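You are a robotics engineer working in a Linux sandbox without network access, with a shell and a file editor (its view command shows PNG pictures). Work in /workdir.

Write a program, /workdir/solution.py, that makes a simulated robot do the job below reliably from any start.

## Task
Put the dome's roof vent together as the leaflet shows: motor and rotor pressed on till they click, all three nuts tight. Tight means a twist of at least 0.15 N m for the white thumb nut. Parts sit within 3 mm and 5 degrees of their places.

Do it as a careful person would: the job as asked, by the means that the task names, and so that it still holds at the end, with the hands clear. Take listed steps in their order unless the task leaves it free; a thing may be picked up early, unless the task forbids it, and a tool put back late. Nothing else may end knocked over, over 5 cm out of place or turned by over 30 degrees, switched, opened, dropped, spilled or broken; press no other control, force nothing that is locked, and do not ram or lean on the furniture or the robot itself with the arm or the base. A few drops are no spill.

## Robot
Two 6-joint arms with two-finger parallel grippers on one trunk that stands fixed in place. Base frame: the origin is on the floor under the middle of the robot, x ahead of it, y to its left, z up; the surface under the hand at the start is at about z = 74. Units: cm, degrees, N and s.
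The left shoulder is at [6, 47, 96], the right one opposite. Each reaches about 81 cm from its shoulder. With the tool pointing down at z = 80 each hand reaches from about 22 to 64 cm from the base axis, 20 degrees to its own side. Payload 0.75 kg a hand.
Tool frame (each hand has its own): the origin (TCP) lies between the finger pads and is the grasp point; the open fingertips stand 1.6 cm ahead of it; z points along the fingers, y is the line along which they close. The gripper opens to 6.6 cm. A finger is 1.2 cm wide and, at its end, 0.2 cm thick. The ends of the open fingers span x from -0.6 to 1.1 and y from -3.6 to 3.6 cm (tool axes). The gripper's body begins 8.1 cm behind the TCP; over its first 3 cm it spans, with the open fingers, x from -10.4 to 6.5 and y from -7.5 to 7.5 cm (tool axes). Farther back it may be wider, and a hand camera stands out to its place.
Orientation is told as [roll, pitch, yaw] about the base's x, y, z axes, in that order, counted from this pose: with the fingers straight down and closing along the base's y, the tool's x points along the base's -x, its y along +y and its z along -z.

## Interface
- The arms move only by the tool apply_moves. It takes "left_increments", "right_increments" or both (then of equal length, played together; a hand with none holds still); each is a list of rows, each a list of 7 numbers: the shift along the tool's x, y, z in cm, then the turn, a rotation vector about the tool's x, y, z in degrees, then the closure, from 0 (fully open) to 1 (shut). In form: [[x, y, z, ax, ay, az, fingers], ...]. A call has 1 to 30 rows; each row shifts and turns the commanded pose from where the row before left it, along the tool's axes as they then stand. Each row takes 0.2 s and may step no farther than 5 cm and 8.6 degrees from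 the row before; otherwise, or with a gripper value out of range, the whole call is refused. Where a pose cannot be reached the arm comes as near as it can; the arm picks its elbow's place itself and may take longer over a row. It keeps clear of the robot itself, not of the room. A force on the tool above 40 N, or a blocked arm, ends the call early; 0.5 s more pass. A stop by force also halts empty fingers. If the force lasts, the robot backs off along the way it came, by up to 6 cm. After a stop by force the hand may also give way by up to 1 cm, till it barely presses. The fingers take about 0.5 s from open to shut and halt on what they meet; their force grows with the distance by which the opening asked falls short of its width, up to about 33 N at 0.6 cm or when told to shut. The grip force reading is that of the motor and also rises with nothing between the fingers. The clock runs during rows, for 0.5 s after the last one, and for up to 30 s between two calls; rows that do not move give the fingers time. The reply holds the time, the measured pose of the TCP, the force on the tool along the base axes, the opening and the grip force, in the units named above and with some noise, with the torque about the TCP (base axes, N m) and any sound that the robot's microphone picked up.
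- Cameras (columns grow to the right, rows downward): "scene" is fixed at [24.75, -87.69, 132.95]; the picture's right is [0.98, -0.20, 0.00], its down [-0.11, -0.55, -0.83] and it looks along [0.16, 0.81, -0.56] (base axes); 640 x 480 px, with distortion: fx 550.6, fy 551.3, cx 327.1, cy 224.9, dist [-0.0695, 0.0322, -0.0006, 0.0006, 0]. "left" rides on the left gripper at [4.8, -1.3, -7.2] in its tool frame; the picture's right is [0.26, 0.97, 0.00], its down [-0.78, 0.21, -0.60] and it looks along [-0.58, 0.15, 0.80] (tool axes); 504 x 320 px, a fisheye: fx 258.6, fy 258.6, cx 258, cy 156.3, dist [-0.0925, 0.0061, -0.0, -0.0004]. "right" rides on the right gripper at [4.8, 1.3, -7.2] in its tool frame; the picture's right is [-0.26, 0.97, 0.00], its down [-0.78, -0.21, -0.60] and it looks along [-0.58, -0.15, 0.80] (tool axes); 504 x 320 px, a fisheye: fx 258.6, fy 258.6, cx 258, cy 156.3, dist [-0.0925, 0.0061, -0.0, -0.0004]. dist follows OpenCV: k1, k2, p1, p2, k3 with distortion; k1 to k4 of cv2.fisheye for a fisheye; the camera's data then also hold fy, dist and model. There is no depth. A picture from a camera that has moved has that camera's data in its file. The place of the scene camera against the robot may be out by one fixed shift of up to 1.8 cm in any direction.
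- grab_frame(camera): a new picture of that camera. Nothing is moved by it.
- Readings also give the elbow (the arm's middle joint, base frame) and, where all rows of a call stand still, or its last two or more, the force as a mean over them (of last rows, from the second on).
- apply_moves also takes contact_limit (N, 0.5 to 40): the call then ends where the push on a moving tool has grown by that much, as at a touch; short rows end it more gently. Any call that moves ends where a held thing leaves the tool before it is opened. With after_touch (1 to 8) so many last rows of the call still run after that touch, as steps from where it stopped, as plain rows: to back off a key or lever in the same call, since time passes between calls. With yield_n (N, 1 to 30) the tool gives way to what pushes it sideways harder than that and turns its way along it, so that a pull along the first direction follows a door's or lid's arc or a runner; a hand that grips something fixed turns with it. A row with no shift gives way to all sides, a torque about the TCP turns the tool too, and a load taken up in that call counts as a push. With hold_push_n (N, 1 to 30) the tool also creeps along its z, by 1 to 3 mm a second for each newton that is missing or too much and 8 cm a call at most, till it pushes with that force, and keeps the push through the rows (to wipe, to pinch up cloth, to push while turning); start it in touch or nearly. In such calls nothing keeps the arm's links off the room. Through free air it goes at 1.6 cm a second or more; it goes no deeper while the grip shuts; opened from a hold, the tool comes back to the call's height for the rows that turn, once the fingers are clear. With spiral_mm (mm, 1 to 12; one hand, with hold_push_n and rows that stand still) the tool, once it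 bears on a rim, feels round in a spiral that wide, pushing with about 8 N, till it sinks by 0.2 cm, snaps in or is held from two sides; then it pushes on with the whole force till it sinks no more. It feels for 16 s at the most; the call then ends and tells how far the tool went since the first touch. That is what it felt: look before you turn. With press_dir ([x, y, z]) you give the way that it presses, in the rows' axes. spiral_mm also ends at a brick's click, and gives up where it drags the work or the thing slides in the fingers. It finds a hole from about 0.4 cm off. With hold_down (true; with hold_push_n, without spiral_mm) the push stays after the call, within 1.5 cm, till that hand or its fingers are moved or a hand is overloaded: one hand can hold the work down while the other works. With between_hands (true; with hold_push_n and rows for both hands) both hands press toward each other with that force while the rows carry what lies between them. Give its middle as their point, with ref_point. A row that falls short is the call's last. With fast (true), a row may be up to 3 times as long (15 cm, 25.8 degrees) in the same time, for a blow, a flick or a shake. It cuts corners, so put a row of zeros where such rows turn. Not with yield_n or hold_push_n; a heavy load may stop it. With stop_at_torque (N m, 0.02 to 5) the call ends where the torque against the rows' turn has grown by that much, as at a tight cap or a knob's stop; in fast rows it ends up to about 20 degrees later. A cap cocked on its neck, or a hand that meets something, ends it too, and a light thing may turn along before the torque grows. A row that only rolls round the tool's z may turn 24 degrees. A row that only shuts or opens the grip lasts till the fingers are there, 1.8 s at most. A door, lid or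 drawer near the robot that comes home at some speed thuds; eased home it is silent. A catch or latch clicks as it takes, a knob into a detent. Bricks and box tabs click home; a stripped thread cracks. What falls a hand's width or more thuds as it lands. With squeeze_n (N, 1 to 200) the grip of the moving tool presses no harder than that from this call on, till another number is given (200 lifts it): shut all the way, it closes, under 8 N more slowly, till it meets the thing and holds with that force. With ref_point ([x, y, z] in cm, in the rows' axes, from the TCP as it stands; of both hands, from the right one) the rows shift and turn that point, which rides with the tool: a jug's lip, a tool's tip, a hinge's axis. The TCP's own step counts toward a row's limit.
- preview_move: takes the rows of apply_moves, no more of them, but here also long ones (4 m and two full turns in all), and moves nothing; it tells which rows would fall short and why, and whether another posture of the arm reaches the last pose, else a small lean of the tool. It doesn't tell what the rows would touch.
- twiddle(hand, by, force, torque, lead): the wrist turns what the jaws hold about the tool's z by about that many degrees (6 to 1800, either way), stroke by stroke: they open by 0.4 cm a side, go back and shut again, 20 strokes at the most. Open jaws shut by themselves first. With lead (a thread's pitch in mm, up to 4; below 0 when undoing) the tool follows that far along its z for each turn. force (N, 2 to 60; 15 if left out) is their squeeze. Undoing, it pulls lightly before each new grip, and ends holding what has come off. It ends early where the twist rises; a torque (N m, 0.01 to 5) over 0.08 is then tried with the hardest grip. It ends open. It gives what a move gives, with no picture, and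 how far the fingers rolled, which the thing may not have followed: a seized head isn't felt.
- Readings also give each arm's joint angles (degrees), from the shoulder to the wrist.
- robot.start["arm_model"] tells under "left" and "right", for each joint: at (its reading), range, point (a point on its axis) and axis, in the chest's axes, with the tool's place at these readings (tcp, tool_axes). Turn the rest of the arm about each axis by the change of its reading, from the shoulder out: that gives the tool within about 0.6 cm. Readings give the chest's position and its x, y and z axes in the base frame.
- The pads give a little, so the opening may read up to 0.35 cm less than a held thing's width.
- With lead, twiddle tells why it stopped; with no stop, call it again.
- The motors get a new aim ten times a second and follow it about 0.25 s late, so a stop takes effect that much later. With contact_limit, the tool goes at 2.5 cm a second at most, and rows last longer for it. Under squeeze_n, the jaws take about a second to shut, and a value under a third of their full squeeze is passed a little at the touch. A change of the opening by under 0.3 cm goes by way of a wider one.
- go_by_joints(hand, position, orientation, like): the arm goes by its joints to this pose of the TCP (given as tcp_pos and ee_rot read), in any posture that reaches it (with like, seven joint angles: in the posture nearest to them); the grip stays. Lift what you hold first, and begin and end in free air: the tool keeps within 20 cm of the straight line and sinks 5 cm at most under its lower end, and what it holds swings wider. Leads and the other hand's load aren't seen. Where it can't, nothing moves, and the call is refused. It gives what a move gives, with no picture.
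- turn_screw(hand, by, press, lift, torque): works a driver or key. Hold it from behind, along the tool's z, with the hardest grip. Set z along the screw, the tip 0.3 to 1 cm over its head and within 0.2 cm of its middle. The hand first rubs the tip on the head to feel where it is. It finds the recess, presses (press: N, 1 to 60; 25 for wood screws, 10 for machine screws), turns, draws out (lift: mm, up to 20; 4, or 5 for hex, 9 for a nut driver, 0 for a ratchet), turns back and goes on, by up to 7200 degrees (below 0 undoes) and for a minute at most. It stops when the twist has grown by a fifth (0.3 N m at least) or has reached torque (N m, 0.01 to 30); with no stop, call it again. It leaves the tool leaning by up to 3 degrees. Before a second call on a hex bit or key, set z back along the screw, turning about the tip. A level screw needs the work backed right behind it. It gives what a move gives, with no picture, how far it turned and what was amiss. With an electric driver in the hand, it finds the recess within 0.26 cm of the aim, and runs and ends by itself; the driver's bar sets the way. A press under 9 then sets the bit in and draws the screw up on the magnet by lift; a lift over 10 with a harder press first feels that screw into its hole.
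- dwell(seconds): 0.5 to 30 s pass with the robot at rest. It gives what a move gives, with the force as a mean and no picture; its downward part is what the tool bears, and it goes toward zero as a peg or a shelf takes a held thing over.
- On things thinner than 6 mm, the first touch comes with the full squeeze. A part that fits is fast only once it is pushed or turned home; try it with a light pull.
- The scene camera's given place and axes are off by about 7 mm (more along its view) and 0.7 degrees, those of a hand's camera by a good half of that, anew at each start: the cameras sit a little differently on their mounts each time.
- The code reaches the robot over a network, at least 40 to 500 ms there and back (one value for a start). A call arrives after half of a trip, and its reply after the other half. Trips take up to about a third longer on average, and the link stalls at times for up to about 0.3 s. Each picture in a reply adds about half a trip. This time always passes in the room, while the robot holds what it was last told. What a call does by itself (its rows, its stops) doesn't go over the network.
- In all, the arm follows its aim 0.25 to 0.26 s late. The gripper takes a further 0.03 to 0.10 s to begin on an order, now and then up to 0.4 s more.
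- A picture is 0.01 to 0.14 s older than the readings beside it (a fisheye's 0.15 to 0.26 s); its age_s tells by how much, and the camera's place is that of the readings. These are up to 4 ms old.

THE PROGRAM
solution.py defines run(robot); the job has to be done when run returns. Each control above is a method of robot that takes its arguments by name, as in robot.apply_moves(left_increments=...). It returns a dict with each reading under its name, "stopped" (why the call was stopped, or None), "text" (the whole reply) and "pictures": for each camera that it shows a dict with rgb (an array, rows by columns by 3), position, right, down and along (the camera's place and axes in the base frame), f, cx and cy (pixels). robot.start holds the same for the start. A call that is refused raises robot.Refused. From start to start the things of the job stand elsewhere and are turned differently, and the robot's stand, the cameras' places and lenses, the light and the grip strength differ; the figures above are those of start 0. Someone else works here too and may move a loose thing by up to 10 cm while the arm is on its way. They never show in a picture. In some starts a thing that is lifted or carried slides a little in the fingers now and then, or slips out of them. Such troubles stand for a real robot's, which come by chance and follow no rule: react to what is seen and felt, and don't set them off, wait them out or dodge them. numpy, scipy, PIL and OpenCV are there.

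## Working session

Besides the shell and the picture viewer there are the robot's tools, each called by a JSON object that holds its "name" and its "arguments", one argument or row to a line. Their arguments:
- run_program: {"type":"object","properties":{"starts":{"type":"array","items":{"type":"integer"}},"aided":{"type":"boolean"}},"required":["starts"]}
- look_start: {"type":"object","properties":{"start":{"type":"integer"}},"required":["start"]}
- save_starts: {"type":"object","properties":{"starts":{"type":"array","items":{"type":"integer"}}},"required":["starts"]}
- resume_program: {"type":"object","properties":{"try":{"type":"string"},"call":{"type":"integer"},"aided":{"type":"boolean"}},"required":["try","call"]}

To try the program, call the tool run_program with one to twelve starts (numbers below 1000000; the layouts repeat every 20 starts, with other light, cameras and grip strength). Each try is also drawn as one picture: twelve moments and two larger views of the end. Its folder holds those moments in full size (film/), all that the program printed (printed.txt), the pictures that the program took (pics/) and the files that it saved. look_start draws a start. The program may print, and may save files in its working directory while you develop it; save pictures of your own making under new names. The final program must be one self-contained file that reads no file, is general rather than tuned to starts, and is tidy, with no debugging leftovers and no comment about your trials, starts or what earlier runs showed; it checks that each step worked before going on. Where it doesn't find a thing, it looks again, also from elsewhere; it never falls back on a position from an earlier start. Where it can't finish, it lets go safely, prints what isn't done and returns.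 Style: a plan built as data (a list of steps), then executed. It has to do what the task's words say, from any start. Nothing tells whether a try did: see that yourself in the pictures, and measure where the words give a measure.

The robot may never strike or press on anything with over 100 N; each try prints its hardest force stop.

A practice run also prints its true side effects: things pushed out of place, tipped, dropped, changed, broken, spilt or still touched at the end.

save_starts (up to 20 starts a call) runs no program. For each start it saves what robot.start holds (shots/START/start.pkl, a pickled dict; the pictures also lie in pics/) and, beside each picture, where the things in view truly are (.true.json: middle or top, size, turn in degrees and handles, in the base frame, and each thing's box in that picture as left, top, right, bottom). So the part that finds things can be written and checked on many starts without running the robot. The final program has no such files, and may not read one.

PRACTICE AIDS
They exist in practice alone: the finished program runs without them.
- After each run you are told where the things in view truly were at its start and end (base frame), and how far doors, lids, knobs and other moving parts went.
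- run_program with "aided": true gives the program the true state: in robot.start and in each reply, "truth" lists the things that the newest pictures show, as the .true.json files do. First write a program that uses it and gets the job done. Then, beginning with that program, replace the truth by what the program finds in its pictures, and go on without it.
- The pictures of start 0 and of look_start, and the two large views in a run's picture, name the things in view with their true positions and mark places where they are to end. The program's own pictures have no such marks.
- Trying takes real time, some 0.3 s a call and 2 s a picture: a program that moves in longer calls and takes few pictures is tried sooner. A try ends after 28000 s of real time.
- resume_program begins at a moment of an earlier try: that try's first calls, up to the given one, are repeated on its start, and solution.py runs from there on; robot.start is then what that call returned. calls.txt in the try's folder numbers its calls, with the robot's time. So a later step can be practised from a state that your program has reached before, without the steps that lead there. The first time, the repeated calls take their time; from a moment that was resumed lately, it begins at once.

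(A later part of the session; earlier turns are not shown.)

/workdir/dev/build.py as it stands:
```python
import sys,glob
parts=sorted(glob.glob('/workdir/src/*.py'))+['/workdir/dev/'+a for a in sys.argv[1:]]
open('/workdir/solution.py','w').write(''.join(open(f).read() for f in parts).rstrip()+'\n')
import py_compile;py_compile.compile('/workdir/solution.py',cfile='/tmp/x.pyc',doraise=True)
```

```bash
cd /workdir && cat src/d_parts.py; cat dev/spy.py; cat dev/x20.py; cat dev/o.sh; cat dev/mv.py; cat dev/ed.py
```

```text
# ---------------------------------------------------------------- the parts (cm, origin under the middle)

FLANGE_TOP, CUP_FLOOR, CUP_TOP, LEDGE, RIM_TOP, POST_TOP, STUD_TOP = 0.7, 0.8, 1.7, 3.4, 4.2, 6.24, 7.5
MOTOR_TOP, SHAFT_TOP, HUB_TOP, SCREEN_TOP, PLATE_TOP, KNOB_TOP, NUT_TOP = 2.43, 3.5, 1.93, 2.73, 0.38, 2.02, 1.65
STUDS = [6.8 * heading(angle) for angle in (0, 120, 240)]


def housing_shape():
    shape = Shape().ring(8.21, FLANGE_TOP, 1, count=96, name="flange").ring(5.61, LEDGE, 1, side=1)
    shape.ring(4.757, RIM_TOP, -1, count=72).ring(5.057, RIM_TOP, 1, count=72)
    shape.ring(2.018, CUP_TOP, 1, count=36, name="cup").ring(1.56, CUP_TOP, -1, side=-1, count=24)
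    shape.solid(4.79, 5.03, 0, RIM_TOP).solid(4.8, 5.6, LEDGE - 0.3, LEDGE).solid(1.68, 1.95, 0, CUP_TOP)
    for stud in STUDS:
        shape.wall(0.703, 1.2, POST_TOP - 0.5, at=stud, count=10, name="post")
        shape.ring(0.66, POST_TOP, 1, at=stud, count=14, name="post")
        shape.solid(0, 0.68, 0, POST_TOP, stud).solid(0, 0.25, 0, STUD_TOP, stud)
        for side in (1, -1):
            offset = 0.31 * side * np.cross(UP, unit(stud)) + 0.67 * UP
            shape.line(2.3 * unit(stud) + offset, 4.4 * unit(stud) + offset, -side, name="spoke")
    return shape


def motor_shape():
    shape = Shape().ring(1.49, MOTOR_TOP, name="top").ring(1.535, 0, side=1, count=24)
    shape.ring(1.6, 2.02, side=1, name="band").ring(1.6, 1.235, side=1, name="band")
    return shape.wall(1.6, 0.4, 2.0).solid(0, 1.45, 0, MOTOR_TOP).solid(0, 0.17, 0, SHAFT_TOP)


def rotor_shape():
    shape = Shape().ring(1.187, HUB_TOP, count=32, name="hub").solid(0, 1.15, 0, HUB_TOP)
    for angle in range(0, 360, 72):
        root_low, tip_low, tip_high, root_high = np.array(
            [[2, -1.19, 0.19], [4.067, -1.666, 0.18], [4.067, 1.666, 0.87], [2, 1.19, 0.84]]) @ turn([0, 0, angle]).T
        shape.line(root_low, tip_low).line(tip_low, tip_high, count=7).line(tip_high, root_high)
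    return shape


def screen_shape():
    inner, outer, foot = 5.18, 5.557, 0.06
    shape = Shape().ring(outer, SCREEN_TOP, -1, side=-1, count=96).ring(inner, SCREEN_TOP, 1, side=1, count=96)
    shape.ring(outer, foot, -1, side=1, count=96).ring(inner, foot, 1, side=-1, count=96)
    return shape.solid(inner, outer, foot, SCREEN_TOP)


def hood_shape():
    shape = Shape().ring(8.215, PLATE_TOP, 1, count=96, name="plate").ring(2.08, KNOB_TOP, -1)
    shape.solid(0, 2.66, 0, KNOB_TOP).solid(0, 8.2, 0, PLATE_TOP)
    for angle in range(0, 360, 30):
        for radius, half, shade, count in ((5.475, 1.1, -1, 4), (3.03, 0.5, 1, 2)):
            middle, across = radius * heading(angle) + 0.435 * UP, half * heading(angle + 90)
            shape.line(middle - across, middle + across, shade, count)
        for side in (1, -1):
            along, offset = heading(angle + 15), 0.1 * side * heading(angle + 105) + 0.435 * UP
            shape.line(3.4 * along + offset, 5.4 * along + offset, -side, count=3)
    for stud in STUDS:
        shape.ring(0.33, PLATE_TOP, -1, at=stud, count=12, name="hole")
    return shape


def nut_shape():
    shape = Shape().ring(1.258, NUT_TOP).ring(0.319, NUT_TOP, -1, count=16, name="hole")
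    return shape.ring(1.258, 0.7, side=1, count=32).solid(0, 1.25, 0.7, NUT_TOP).solid(0, 0.7, 0, 0.7)


@dataclass(eq=False)
class Part:
    """A kind of part: its looks, how it is held and where it goes on the housing."""
    name: str
    shape: Shape
    radius: float
    height: float
    mark: tuple            # the ring by which it is spotted: radius, z, blur, colour weights, sidedness, contrast
    least: float           # the lowest score of a fit that counts as seeing it
    period: float = 0.0    # the turn after which it looks the same, 0 if it is round
    opening: float = 6.6   # of the fingers as they come down on it
    width: float = 0.0     # of the fingers when they hold it
    hold: tuple = (0, 0, 0)  # where the fingertips go: ahead of, left of and above its origin
    most_tilt: float = 0.0  # of the hand that fits it
    entry: float = 0.0     # height at which it first meets what it goes on
    seat: float = 0.0      # height at which it belongs
    cover: Shape = None    # what it hides of other things, if that is more than its shape does

    def __post_init__(self):
        self.cover = self.cover or self.shape

    def spread(self, shift, angle):
        """The likely error of its pose, for a fit."""
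        return [shift, shift, shift, angle, angle, 2 * angle if self.period else 0.1]


LIGHT, ORANGE = np.ones(3) / 3, np.array([1.0, 0.0, -1.0])
HOUSING = Part("housing", housing_shape(), 8.2, 8.3, (8.2, 0.7, 0.2, LIGHT, 1, 0.03), 0.56, 120)
MOTOR = Part("motor", motor_shape(), 1.6, SHAFT_TOP, (1.5, 2.4, 0.12, LIGHT, 2, 0.015), 0.6,
             opening=5.5, width=3.06, hold=(0.0, 0, 1.3), most_tilt=8, entry=CUP_TOP, seat=CUP_FLOOR)
ROTOR = Part("rotor", rotor_shape(), 4.4, HUB_TOP, (4.2, 0.5, 0.9, ORANGE, 1, 0.15), 0.6, 72,
             opening=5.0, width=2.24, hold=(0.0, 0, 1.15), most_tilt=8, entry=CUP_FLOOR + SHAFT_TOP, seat=3.3,
             cover=Shape().solid(0, 4.3, 0.2, 0.8).solid(0, 1.2, 0, HUB_TOP))
SCREEN = Part("screen", screen_shape(), 5.6, SCREEN_TOP, (5.4, 1.4, 0.3, LIGHT, 2, 0.03), 0.58,
              opening=3.0, width=0.32, hold=(0.0, -5.37, 1.4), most_tilt=8, entry=RIM_TOP, seat=LEDGE)
HOOD = Part("hood", hood_shape(), 8.2, KNOB_TOP, (5.5, 0.44, 0.3, -ORANGE, 1, 0.05), 0.55, 120,
            opening=6.6, width=5.25, hold=(0.2, 0, 0.85), most_tilt=38, entry=STUD_TOP, seat=POST_TOP)
NUT = Part("nut", nut_shape(), 1.3, NUT_TOP, (1.26, 1.65, 0.12, LIGHT, 1, 0.03), 0.72,
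           opening=4.5, width=2.33, hold=(-0.1, 0, 0.6), most_tilt=2, entry=STUD_TOP, seat=POST_TOP + PLATE_TOP)

WITH_MOTOR = HOUSING.shape.carrying(MOTOR.shape, MOTOR.seat)
WITH_ROTOR = HOUSING.shape.carrying(ROTOR.cover, ROTOR.seat)
WITH_SCREEN = WITH_ROTOR.carrying(SCREEN.shape, SCREEN.seat)
WITH_HOOD = WITH_SCREEN.carrying(HOOD.shape, HOOD.seat)


# ---------------------------------------------------------------- finding parts

TABLE = 74.0
CELL = 0.2
BENCH = np.stack(np.meshgrid(np.arange(18, 68, CELL), np.arange(-54, 26, CELL), [TABLE]), -1)[:, :, 0]


def hints(picture, part, lift=0.0, count=6):
    """The spots on the bench, or lift above it, where the picture looks most like the part's ring."""
    radius, z, blur, tint, sidedness, faint = part.mark
    pixels = picture.project(apply(inverse(picture.camera), BENCH + (lift + z) * UP))
    flat = cv2.GaussianBlur(np.log(sample(picture.smooth, pixels) + 25) @ tint, (0, 0), blur / CELL)
    along_y, along_x = np.gradient(flat * blur / CELL)
    slope = along_x + 1j * along_y
    field = (slope / np.hypot(np.abs(slope), faint)) ** sidedness * picture.shows(pixels)
    steps = CELL * np.arange(-int(1.5 * radius / CELL), int(1.5 * radius / CELL) + 1)
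    inward = -steps - 1j * steps[:, None]
    ring = np.exp(-0.5 * ((np.abs(inward) - radius) / (0.08 + 0.025 * radius)) ** 2)
    kernel = ring * np.exp(1j * sidedness * np.angle(inward)) / ring.sum()
    score = sum(cv2.filter2D(half(field), -1, half(kernel), borderType=cv2.BORDER_CONSTANT) for half in (np.real, np.imag))
    spots = []
    while len(spots) < count and score.max() > 0.25:
        spots.append(BENCH[np.unravel_index(score.argmax(), score.shape)])
        score[norm(BENCH - spots[-1]) < max(2.0, 0.5 * radius)] = 0
    return [spot + lift * UP for spot in spots]


def best(fits):
    return max(fits, key=lambda fit: fit.score)


def spun(place, period):
    """A pose turned in small steps through all the ways that look different."""
    return [place @ pose(rotation=turn([0, 0, yaw])) for yaw in np.arange(-period / 2, period / 2, 5)] or [place]


def track(sight, guess, spread, reach, reaches=(6, 4, 3, 2, 2)):
    """The best fit within reach pixels of a guess."""
    return best(Fit([sight], start, spread, reaches, guess) for start in (guess, sweep(sight, guess, reach)[1]))


def recognise(sight, spot, period):
    """The best fit of an upright shape near a spot, whichever way it is turned."""
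    eye = sight.camera[:3, 3]

    def centred(place, reach):
        score, place = sweep(sight, place, reach)
        ray = place[:3, 3] - eye
        return score, shifted(place, ray * (spot[2] - place[2, 3]) / min(ray[2], -1))
    _, middle = centred(pose(spot), 12)
    if period:
        turned = (centred(place, 4) for place in spun(pose(spot), period) + spun(middle, period))
        starts = [place for _, place in sorted(turned, key=lambda found: -found[0])[:8]]
    else:
        starts = [pose(spot), middle] + [shifted(middle, 0.011 * norm(spot - eye) * heading(way)) for way in range(0, 360, 60)]
    return best(Fit([sight], start, [2, 2, 0.3, 0.7, 0.7, 10 if period else 0.1]) for start in starts)


def tinges(sight, place, radius, z):
    """The colours, as logarithms, all round a ring about a part's axis."""
    points = apply(inverse(sight.camera) @ place, [radius * heading(angle) + z * UP for angle in range(0, 360, 15)])
    return np.log(sample(sight.picture.smooth, sight.picture.project(points)) + 25)


def convincing(sight, part, fit):
    """Whether a fit shows the part itself and not something like it."""
    def tinge(radius, z):
        return np.median(tinges(sight, fit.place, radius, z), 0)
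    eye = apply(inverse(fit.place), sight.camera[:3, 3])
    if fit.score < part.least or norm(eye) > 52 or fit.count < min(0.5 * sight.shape.outline(eye)[-1].sum(), 70):
        return False
    if part is MOTOR:
        top = tinges(sight, fit.place, 1.05, MOTOR_TOP)
        return fit.share("top") > 0.6 and np.abs(top - np.roll(top, 2, 0)).mean() < 0.11 and abs(top.mean(0) @ ORANGE) < 0.3
    if part is ROTOR:
        return (tinge(0.7, HUB_TOP) - tinge(5.5, 0)) @ ORANGE > 0.15
    if part is NUT:
        return fit.share("hole") > 0.6 and (tinge(0.8, NUT_TOP) - tinge(0, NUT_TOP)) @ LIGHT > 0.12
    return True


def sightings(picture, part, shape=None, near=(), lift=0.0):
    """Fits of all parts of a kind that stand upright in a picture, the clearest first."""
    sight, found = Sight(picture, shape or part.shape), []
    fits = [recognise(sight, spot, part.period) for spot in [*near, *hints(picture, part, lift, 7 if part.radius < 2 else 3)]]
    for fit in sorted(fits, key=lambda fit: -fit.score):
        if convincing(sight, part, fit) and all(apart(fit.place, other.place) > 2 for other in found):
            found.append(fit)
    return found if part is NUT else found[:1]




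import pickle, sys, time, traceback, os
np.set_printoptions(precision=2, suppress=True, linewidth=250)
LOG = []; ABORT = True; SPY = [None]; MAXTROUBLE = 99
def desc(T): return 'None' if T is None else '%s y%.1f t%s' % (T[:3, 3], bearing(T[:3, 0]), np.degrees(T[:2, 2]).round(1))
class Spy:
    def __init__(self, robot):
        self._r = robot; self.Refused = robot.Refused; self.start = dict(robot.start); self.n = 0
        self.truth = robot.start.get('truth'); self.t = 0
        self.f = open('moves.txt', 'w'); SPY[0] = self
    def __getattr__(self, name):
        if name.startswith('__'): raise AttributeError(name)
        def call(**k):
            r = getattr(self._r, name)(**k); self.n += 1
            self.truth = r.get('truth', self.truth); self.t = r.get('t', self.t)
            if name != 'grab_frame' and 't' in r:
                s = 'left' if 'left_increments' in k or k.get('hand') == 'left' else 'right'
                extra = {a: b for a, b in r.items() if not a.startswith(('left_', 'right_', 'chest', 'stopped in', 'stops so far', 'left joints', 'right joints')) and a not in ('t', 'text', 'pictures', 'truth') and b is not None}
                st = [f.name for f in traceback.extract_stack() if f.name not in ('call', 'play', 'send', 'follow', 'wrapper')][-3:]
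                print(self.n, r['t'], '/'.join(st), s[0], *['%s=%s' % (a[-4:], len(b) if 'incr' in a else np.round(b, 2)) for a, b in k.items()], r[s + '_tcp_pos'], r[s + '_ee_rot'], 'F', r[s + '_ft_force'], 'T', r[s + '_torque'], 'w', r[s + '_width'], r[s + '_gripper_force'], extra or '', file=self.f, flush=True)
                if extra: print('   !', self.n, r['t'], name, extra)
                if ABORT and any(w in str(extra) for w in ('other arm', 'leant', 'blocked')): raise RuntimeError('abort')
            elif r.get('heard'): print('   !', self.n, name, r['heard'])
            return r
        return call
    def true(self, word):
        return [t for t in self.truth or [] if word in t['name']]
    def tell(self, *words):
        return ' | '.join('%s %s y%g t%g' % (t['name'].split()[-1], t['centre'], t['yaw'], t['tilt']) for w in words for t in self.true(w))
_look = Hand.look
def look(self):
    p = _look(self)
    LOG.append(dict(n=self.robot.n, side=self.side, rgb=p.rgb.astype(np.uint8), camera=p.camera.copy(), mount=self.mount.copy(), width=self.width, truth=self.robot.truth,
                    load=self.load and self.load.name, grasp=self.grasp.copy(), site=JOB[0].site, site_left=JOB[0].site_from_left, wanted=[w.name for w in JOB[0].wanted], turned=dict(JOB[0].turned),
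                    lens=(p.focal, p.middle, p.dist), where=[f.name for f in traceback.extract_stack() if f.name != 'wrapper'][-7:-1]))
    return p
Hand.look = look
JOB = [None]
_track = track
def track(sight, guess, *a):
    f = _track(sight, guess, *a); SC.append('%.2f/%d' % (f.score, f.count)); return f
_recognise = recognise
def recognise(*a, **k):
    f = _recognise(*a, **k)
    if f.score > .5: SC.append('r%.2f' % f.score)
    return f
SC = []
def short(x):
    if isinstance(x, Part): return x.name
    if isinstance(x, Hand): return x.side
    if isinstance(x, np.ndarray): return desc(x) if x.shape == (4, 4) else str(x)
    if isinstance(x, (list, tuple)): return '[' + ', '.join(map(short, x)) + ']'
    if isinstance(x, float): return '%.2f' % x
    return str(x) if isinstance(x, (int, str, bool, np.bool_)) else ''
def watch(name, before=False):
    fn = getattr(Job, name, None)
    if not fn: return
    def wrapper(self, *a, **k):
        spy = SPY[0]
        if before: print('>', spy.n, spy.t, name, *map(short, a)); return fn(self, *a, **k)
        SC.clear(); r = 'RAISED'
        try:
            r = fn(self, *a, **k); return r
        finally:
            R = self.right; w = R.load.name if R.load else next((x.name for x in a if isinstance(x, Part)), 'nut')
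            tr = ' | '.join('%s y%g t%g' % (t['centre'], t['yaw'], t['tilt']) for t in spy.true(w) + spy.true('housing') if 'nut' not in t['name'] or min(norm(t['centre'][:2] - h.tool[:2, 3]) for h in (R, self.left)) < 4)
            print('  ', spy.n, name, short(r), ' '.join(SC) if name != 'notice' else ' '.join('%s%s' % (k.name[0], p[:2, 3].round(1)) for k, p in self.loose), 'G %s %s' % (R.grasp[:3, 3], np.degrees(R.grasp[:2, 2]).round(1)) if R.load else '', 'TRUE ' + tr if tr and name != 'notice' else '', 'b%s' % R.bias[1:5].round(1) if name == 'overlook' else '')
    setattr(Job, name, wrapper)
for _n in ('gauge', 'overlook', 'notice', 'sits', 'stroke', 'take', 'see_nut', 'wring'): watch(_n)
for _n in ('take', 'put_down', 'insert', 'press_home', 'hold_down', 'recover', 'stand_by', 'let_go', 'set_upright'): watch(_n, True)
PARTS = {p.name: p for p in (HOUSING, MOTOR, ROTOR, SCREEN, HOOD, NUT)}
SHAPES = [HOUSING.shape, WITH_MOTOR, WITH_ROTOR, WITH_SCREEN, WITH_HOOD]
class Pk(pickle.Pickler):
    def persistent_id(self, o):
        if isinstance(o, Part): return o.name
        if isinstance(o, Shape): return SHAPES.index(o)
class Upk(pickle.Unpickler):
    def persistent_load(self, i): return PARTS[i] if isinstance(i, str) else SHAPES[i]
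def checkpoint(job, tag):
    d = {k: v for k, v in job.__dict__.items() if k not in ('left', 'right')}
    for h in (job.left, job.right): d[h.side] = {k: v for k, v in h.__dict__.items() if k not in ('robot', 'arm')}
    d['n'] = SPY[0].n; d['model'] = SPY[0].start['arm_model']
    with open('ck%s.pkl' % tag, 'wb') as f: Pk(f).dump(d)
    print('CHECK', tag, SPY[0].n, 't', SPY[0].t, 'real %.0f' % (time.time() - T0), 'lag', job.right.lag.ravel().round(1))
RESUME = None; T0 = time.time(); LAST = 99
_init = Job.__init__
def init(self, robot):
    _init(self, robot); JOB[0] = self
    print([(h.calibrated, h.mount[:3, 3]) for h in (self.right, self.left)])
    if RESUME:
        d = Upk(open('/workdir/runs/%s/ck%d.pkl' % RESUME, 'rb')).load()
        for h in (self.left, self.right): h.__dict__.update(d.pop(h.side))
        robot.n = d.pop('n') + 3; d.pop('model'); self.__dict__.update(d)
Job.__init__ = init
_carry = carry_out
def carry_out(job, name, *a):
    i = [s[0] for s in PLAN].index(name)
    if RESUME and i < RESUME[1] or i > LAST: return True
    checkpoint(job, i); print('==', name)
    return _carry(job, name, *a)
def spied(main):
    def run(robot):
        spy = Spy(robot)
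        if RESUME:
            spy.start = dict(robot.dwell(seconds=0.5))
            spy.start['arm_model'] = Upk(open('/workdir/runs/%s/ck%d.pkl' % RESUME, 'rb')).load()['model']
            spy.start['pictures'] = {c: robot.grab_frame(camera=c)['pictures'][c] for c in ('left', 'right')}
        out = sys.stdout; sys.stdout = open('out.txt', 'w', buffering=1)
        try:
            main(spy)
        except Exception:
            traceback.print_exc(file=sys.stdout); traceback.print_exc(file=out)
        finally:
            sys.stdout = out
            for r in LOG: r['png'] = cv2.imencode('.png', r.pop('rgb'))[1]
            pickle.dump(LOG, open('log.pkl', 'wb'))
            print(''.join([l[:130].rstrip() + "\n" for l in open('out.txt') if l[0].isalpha() and not l.startswith('CHECK')][-5:]), 'real %.0f cpu %.0f' % (time.time() - T0, time.process_time()))
    return run
run = spied(run)
RESUME=('027_start44',8)
def main(robot):
    job=Job(robot);L,R=job.left,job.right;job.turned[2]=2200
    def st(tag,n=4):
        d=[]
        for k in range(n):
            r=robot.dwell(seconds=[.5,1,2,3][k]);L.read(r);R.read(r);d.append(round(R.twist,2))
        robot.grab_frame(camera='right');t=min(robot.true('nut'),key=lambda t:norm(t['centre']-R.tool[:3,3]))
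        print(tag,'L',r['left_ft_force'][2],'R',r['right_tcp_pos'][2],r['right_ee_rot'][2],r['right_ft_force'],r['right_width'],'dwell',d,robot.true('housing')[0]['yaw'],t['yaw'],r.get('heard'))
    for h in (L,R): h.read(robot.start);h.command=h.arm.forward(h.joints)[0];h.opening=0
    R.load=NUT;R.grasp=pose([.3,0,2.1])
    w=pose([0,0,-20]);L.move(L.tool@w@pose(rotation=turn([-7*np.sign(L.tool[2,1]),0,0]))@inverse(w),step=.25,free=False)
    for i in range(7):
        job.regrip_nut(2);R.bear(0)
        R.roll(44,1.5);st('%.2f'%R.twist)
    L.move(shifted(L.tool,3*UP),step=.5);st('left off',2)
run=spied(main)
#!/bin/bash
# o.sh run from-pattern [exclude-regex] [width]
sed -n "/$2/,\$p" /workdir/runs/$1*/out.txt | grep -Ev "${3:-^   [0-9]* gauge}" | sed -e 's/(right hand): the torque.*//; s/, / /g; s/  */ /g; s/ lag .*//' | cut -c1-${4:-150}
import sys,re
# mv.py run a-b,c-d : compact moves
rng=[tuple(map(int,x.split('-'))) for x in sys.argv[2].split(',')]
for l in open('/workdir/runs/%s/moves.txt'%sys.argv[1]):
    n=int(l.split()[0])
    if any(a<=n<=b for a,b in rng):
        l=re.sub(r'oint=\[[^\]]*\]','',l).replace('ents=','').replace(', ',' ');p=l.split(' ',3)
        print(p[0],'/'.join(p[2].split('/')[-2:]),re.sub(r"\{'stopped': 'stopped in (row \d+).*",r'STOP \1',p[3].rstrip())[:150])
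P='/workdir/src/d_parts.py';H='/workdir/src/e_hand.py';J='/workdir/src/f_job.py';F='/workdir/src/c_fit.py';S='/workdir/dev/spy.py'
def sub(f,a,b):
    s=open(f).read(); assert s.count(a)==1,(f,a,s.count(a)); open(f,'w').write(s.replace(a,b))
def between(f,a,b,new):
    s=open(f).read(); i=s.index(a); j=s.index(b,i); open(f,'w').write(s[:i]+new+s[j:])
```

```bash
cd /workdir && cat src/a_geometry.py; ls runs | tail -20; ls runs/033*
```

```text
from dataclasses import dataclass

import cv2
import numpy as np
from scipy.spatial.transform import Rotation

UP = np.array([0.0, 0.0, 1.0])
FINGERS_DOWN = np.diag([-1.0, 1.0, -1.0])


# ---------------------------------------------------------------- geometry

def turn(vector):
    """Rotation matrix of a rotation vector in degrees."""
    return Rotation.from_rotvec(np.radians(np.asarray(vector, float))).as_matrix()


def turn_of(matrix):
    """Rotation vector, in degrees, of a rotation matrix."""
    return Rotation.from_matrix(matrix[:3, :3]).as_rotvec(degrees=True)


def pose(position=(0, 0, 0), rotation=None):
    result = np.eye(4)
    result[:3, 3] = position
    if rotation is not None:
        result[:3, :3] = rotation
    return result


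def inverse(frame):
    return pose(-frame[:3, :3].T @ frame[:3, 3], frame[:3, :3].T)


def apply(frame, points):
    return np.asarray(points, float) @ frame[:3, :3].T + frame[:3, 3]


def norm(vectors):
    return np.linalg.norm(vectors, axis=-1)


def unit(vectors):
    return vectors / np.maximum(norm(vectors), 1e-9)[..., None]


def wrap(angle, period=360.0):
    return (angle + period / 2) % period - period / 2


def bearing(vector):
    return float(np.degrees(np.arctan2(vector[1], vector[0])))


def heading(angle):
    return np.array([np.cos(np.radians(angle)), np.sin(np.radians(angle)), 0.0])


def swing(source, target):
    """The shortest rotation that takes one unit vector to another."""
    axis = np.cross(source, target)
    return turn(unit(axis) * np.degrees(np.arctan2(norm(axis), source @ target)))


def lean_of(frame):
    """Angle between a frame's z axis and the z axis it is given in."""
    return float(np.degrees(np.arccos(np.clip(frame[2, 2], -1, 1))))


def apart(frame, other):
    """Distance between two frames as seen from above."""
    return float(norm(frame[:2, 3] - other[:2, 3]))


def gap(target, frame):
    """Shift (cm) and turn (degrees) from a frame to a target, along the base's axes."""
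    return np.concatenate([target[:3, 3] - frame[:3, 3], turn_of(target[:3, :3] @ frame[:3, :3].T)])


def shifted(frame, shift, spin=(0, 0, 0)):
    """The frame moved along, and turned about, the base's axes."""
    return pose(frame[:3, 3] + shift, turn(spin) @ frame[:3, :3])


def between(frame, target, step, angle):
    """Poses on the straight way to a target, at most step cm and angle degrees apart."""
    way = gap(target, frame)
    count = int(max(norm(way[:3]) / step, norm(way[3:]) / angle)) + 1
    return [shifted(frame, *np.split(way * index / count, 2)) for index in range(1, count + 1)]


def upright(frame):
    """The frame turned by the least angle that makes its z axis point up."""
    return pose(frame[:3, 3], swing(frame[:3, 2], UP) @ frame[:3, :3])


def hand_axes(yaw, tilt=0.0):
    """Tool axes with the fingers down, raised by tilt towards the direction yaw."""
    return turn([0, 0, yaw]) @ turn([0, -tilt, 0]) @ FINGERS_DOWN


021_start28
021_start31
021_start34
022_start0
022_start2
023_start0
023_start2
024_start0
024_start2
025_start0
025_start2
026_start43
026_start44
027_start44
028_start44
029_start44
030_start44
031_start44
032_start44
033_start44
calls.txt
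film
film.png
log.pkl
moves.txt
out.txt
pics
printed.txt
solution.py
```

```bash
cd /workdir && sed -i 's/turn(\[-7\*np.sign/turn([7*np.sign/' dev/x20.py && python3 dev/build.py spy.py x20.py && tail -3 runs/033_start44/out.txt && head -c 600 runs/033_start44/calls.txt
```

```text
  File "solution.py", line 1103, in see_vent
    raise Trouble("the housing was not seen where it had stood")
<run_path>.Trouble: the housing was not seen where it had stood
1 3.1 s apply_moves
2 5.2 s apply_moves
3 5.5 s grab_frame
4 8.9 s apply_moves
5 9.2 s grab_frame
6 12.1 s apply_moves
7 12.3 s grab_frame
8 16.1 s apply_moves
9 16.4 s grab_frame
10 20.3 s apply_moves
11 20.6 s grab_frame
12 22.6 s apply_moves
13 23.6 s apply_moves
14 23.8 s grab_frame
15 24.8 s apply_moves
16 25.9 s apply_moves
17 27.6 s apply_moves
18 30.1 s apply_moves
19 30.3 s grab_frame
20 33.2 s apply_moves
21 33.4 s grab_frame
22 37.4 s apply_moves
23 37.6 s grab_frame
24 39.6 s apply_moves
25 40.6 s apply_moves
26 40.8 s grab_frame
27 42.1 s apply_moves
28 42.3 s grab_frame
29 43.6 s
```

{"name": "resume_program", "arguments": {
  "try": "027_start44",
  "call": 403,
  "aided": true
}}

```text
start 44: the program ran to its end; ended at 674 s after 106 calls; force stops 0; side effects: wv nut is still touched; picture: runs/034_start44/film.png
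truly, at the start (base frame, cm): vent housing middle [48.2, -14.2, 77.8], turned -90.0 degrees; insect screen middle [52.7, -33.6, 75.4], turned -91.0 degrees; solar hood middle [50.7, 5.8, 75.0], turned -90.0 degrees; fan motor middle [28.0, -18.3, 75.7], turned -65.0 degrees; fan rotor middle [34.7, -35.8, 75.0], turned -119.0 degrees; white thumb nut middle [39.8, -1.0, 74.8], turned -95.0 degrees; white thumb nut middle [32.0, 1.0, 74.8], turned -80.0 degrees; white thumb nut middle [31.4, -5.7, 74.8], turned -67.0 degrees; brass post middle [35.7, -59.2, 79.8], turned -90.0 degrees; brass post middle [40.7, -59.2, 79.8], turned -90.0 degrees; green mosaic pane middle [54.7, -52.9, 79.4], turned 0.0 degrees; yellow mosaic pane middle [54.7, -56.5, 79.4], turned 0.0 degrees; brass post middle [35.7, -64.2, 79.8], turned -90.0 degrees; brass post middle [40.7, -64.2, 79.8], turned -90.0 degrees; vent leaflet middle [72.0, -31.2, 87.3], turned -90.0 degrees; purple mosaic pane middle [54.7, -60.1, 79.4], turned 0.0 degrees
truly, at the end (base frame, cm): vent housing middle [45.2, -20.1, 77.8], turned -127.0 degrees; insect screen middle [45.3, -20.1, 78.8], turned -118.0 degrees; solar hood middle [45.3, -20.0, 81.2], turned -126.0 degrees; fan motor middle [45.2, -20.1, 76.5], turned -107.0 degrees; fan rotor middle [45.3, -20.0, 78.3], turned -149.0 degrees; white thumb nut middle [39.0, -22.8, 82.0], turned 42.0 degrees; white thumb nut middle [46.0, -13.3, 81.5], turned -128.0 degrees; white thumb nut middle [50.7, -24.1, 82.0], turned 83.0 degrees; vent leaflet middle [72.0, -31.2, 87.3], turned -90.0 degrees; green mosaic pane middle [54.7, -52.9, 79.4], turned 0.0 degrees; brass post middle [35.7, -59.2, 79.8], turned -90.0 degrees; brass post middle [40.7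, -59.2, 79.8], turned -90.0 degrees; yellow mosaic pane middle [54.7, -56.5, 79.4], turned 0.0 degrees
left off L -5.5 R 82.75 160.8 [0.6, -0.1, -1.6] 2.22 dwell [0.01, 0.01] -127.0 -128.0 None
 real 474 cpu 2
```

```bash
cd /workdir && grep -v see_nut runs/034_start44/out.txt | cut -c1-220; python3 dev/mv.py 034_start44 275-290; grep -v see_nut runs/031_start44/out.txt | cut -c1-200 | head -20; python3 dev/mv.py 031_start44 275-283
```

```text
[(False, array([ 4.9 ,  1.26, -7.21])), (False, array([ 5.14, -1.41, -7.11]))]
-0.04 L 8.7 R 82.97 166.8 [-1.9, -5.3, -5.6] 2.26 dwell [-0.04, 0.02, 0.08, 0.08] -98.0 8.0 None
0.39 L 11.7 R 83.17 166.1 [-0.8, -6.1, -3.2] 2.23 dwell [0.29, 0.27, 0.19, 0.18] -104.0 -33.0 None
0.44 L 10.3 R 82.87 164.7 [-2.5, -6.8, -5.2] 2.26 dwell [0.25, 0.23, 0.21, 0.14] -111.0 -76.0 None
0.05 L 9.5 R 83.02 163.4 [0.9, -0.3, 0.2] 2.23 dwell [0.09, 0.08, 0.07, 0.05] -113.0 -85.0 None
0.26 L 9.7 R 82.68 163.5 [-3.6, -7.0, -3.1] 2.39 dwell [0.23, 0.21, 0.18, 0.16] -119.0 -107.0 None
0.42 L 9.9 R 82.93 162.0 [-2.5, -6.9, -0.4] 2.32 dwell [0.24, 0.17, 0.16, 0.16] -123.0 -119.0 None
0.40 L 10.6 R 82.72 161.6 [-7.0, -8.4, -4.0] 2.22 dwell [0.26, 0.21, 0.21, 0.21] -126.0 -127.0 None
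left off L -5.5 R 82.75 160.8 [0.6, -0.1, -1.6] 2.22 dwell [0.01, 0.01] -127.0 -128.0 None
279 main/move l 10 [38.46 -16.03 81.82] [64.4 1.5 -120.5] F [-1.2 6.4 12.8] T [0.07 -0.26 0.11] w 0.0 24.4
280 bear/move r 1 [43.63 -10.71 82.67] [2.9 -0.3 169.7] F [8.6 8.2 0.6] T [-0.34 0.15 -0.08] w 2.38 30.7
281 regrip_nut/grip r 1 [43.64 -10.72 82.67] [2.9 -0.2 169.8] F [3.6 2.9 0.3] T [-0.05 0.17 0.0] w 4.48 0.0
282 regrip_nut/roll r 2  [43.36 -10.5 83.1] [1.5 -2.0 -150.3] F [2.5 1.1 0.0] T [-0.04 0.13 0.02] w 4.48 0.1
284 settle/move r 1 [43.68 -11.05 82.82] [2.2 -1.9 -149.7] F [3.0 3.0 1.4] T [0.01 0.03 0.01] w 4.48 0.1
285 settle/trim r 1 [43.75 -10.95 82.79] [1.9 -1.3 -149.6] F [7.1 6.6 -1.4] T [-0.15 0.21 0.02] w 4.48 0.0
286 regrip_nut/grip r 1 [43.71 -10.86 82.79] [1.7 -1.3 -149.5] F [8.8 8.9 1.1] T [-0.61 0.61 0.0] w 2.38 31.3
287 bear/move r 1 [43.69 -10.87 82.8] [1.4 -1.1 -149.5] F [11.0 11.0 2.7] T [-0.92 0.97 -0.14] w 2.38 30.5
288 main/roll r 30  [43.9 -11.19 83.1] [2.2 0.5 166.8] F [2.0 -0.6 -6.0] T [-0.18 0.15 -0.05] w 2.26 31.1
289 main/st r onds=0.5 [43.89 -11.16 83.06] [2.1 0.5 166.7] F [2.3 -0.7 -5.5] T [-0.25 0.2 -0.05] w 2.26 30.7
290 main/st r onds=1 [43.85 -11.13 83.01] [2.1 0.5 166.8] F [1.1 -0.4 -4.1] T [-0.33 0.14 0.01] w 2.26 30.8
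[(False, array([ 4.9 ,  1.26, -7.21])), (False, array([ 5.14, -1.41, -7.11]))]
0.21 [0.16, 0.18, 0.17] L 9.7 R 82.65 149.1 [-6.4, -2.7, 8.3] 2.38 dwell 0.12 -95.0 13.0 [80.6, 82.3] None
0.28 [0.26, 0.18, 0.29] L 9.5 R 82.66 126.9 [-12.9, -11.0, 6.3] 2.38 dwell 0.13 -95.0 -9.0 [80.6, 82.3] None
0.20 [0.17, 0.15, 0.16] L 10.8 R 82.62 104.6 [-7.8, -7.2, 6.1] 2.34 dwell 0.1 -96.0 -17.0 [80.6, 82.3] None
0.36 [0.24, 0.26, 0.28] L 9.4 R 82.62 82.6 [-7.2, -6.4, 5.2] 2.22 dwell 0.13 -96.0 -27.0 [80.6, 82.3] None
0.41 [0.31, 0.33, 0.34] L 9.3 R 82.6 60.5 [-13.3, -11.2, 4.0] 2.23 dwell 0.16 -96.0 -48.0 [80.6, 82.3] None
0.47 [0.35, 0.3, 0.3] L 9.5 R 82.62 39.0 [-13.1, -9.8, 3.5] 2.23 dwell 0.2 -96.0 -69.0 [80.6, 82.3] None
0.55 [0.37, 0.3, 0.34] L 9.9 R 82.57 17.0 [-8.4, -5.6, 6.8] 2.24 dwell 0.22 -96.0 -90.0 [80.6, 82.3] None
0.66 [0.44, 0.4, 0.4] L 9.5 R 82.58 -5.1 [-8.3, -5.8, 5.9] 2.26 dwell 0.27 -96.0 -111.0 [80.6, 82.3] None
0.32 [0.35, 0.35, 0.36] L 10.1 R 82.55 -27.2 [-1.9, 0.2, 6.6] 2.38 dwell 0.29 -96.0 -117.0 [80.6, 82.3] None
0.06 [0.09, 0.12, 0.16] L 9.5 R 82.51 -50.0 [2.2, 1.1, 9.4] 2.23 dwell 0.12 -96.0 -117.0 [80.6, 82.3] None
0.51 [0.43, 0.48, 0.45] L 10.9 R 82.47 -71.5 [-1.8, -3.3, 9.9] 2.32 dwell 0.36 -96.0 -121.0 [80.6, 82.3] None
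0.47 [0.48, 0.5, 0.44] L 10.1 R 82.47 -93.3 [-11.6, -14.4, 6.9] 2.1 dwell 0.39 -97.0 -123.0 [80.6, 82.3] None
279 main/move l 10 [38.46 -16.06 81.84] [64.2 1.9 -119.6] F [-1.8 6.5 10.4] T [0.02 -0.17 -0.02] w 0.0 24.4
280 bear/move r 1 [43.65 -10.68 82.69] [3.1 -0.2 169.9] F [-8.7 -6.1 4.0] T [0.06 0.23 -0.12] w 2.38 31.1
281 main/roll r 9  [43.7 -10.62 82.66] [3.0 1.1 151.6] F [-6.5 -5.0 4.7] T [-0.32 0.23 0.2] w 2.38 31.3
282 main/roll r 1  [43.71 -10.61 82.66] [2.9 1.1 150.9] F [-5.5 -3.1 7.2] T [-0.39 0.24 0.15] w 2.38 30.9
283 main/roll r 1  [43.71 -10.61 82.65] [2.9 1.1 150.0] F [-6.0 -3.9 6.5] T [-0.38 0.26 0.17] w 2.38 30.6
```

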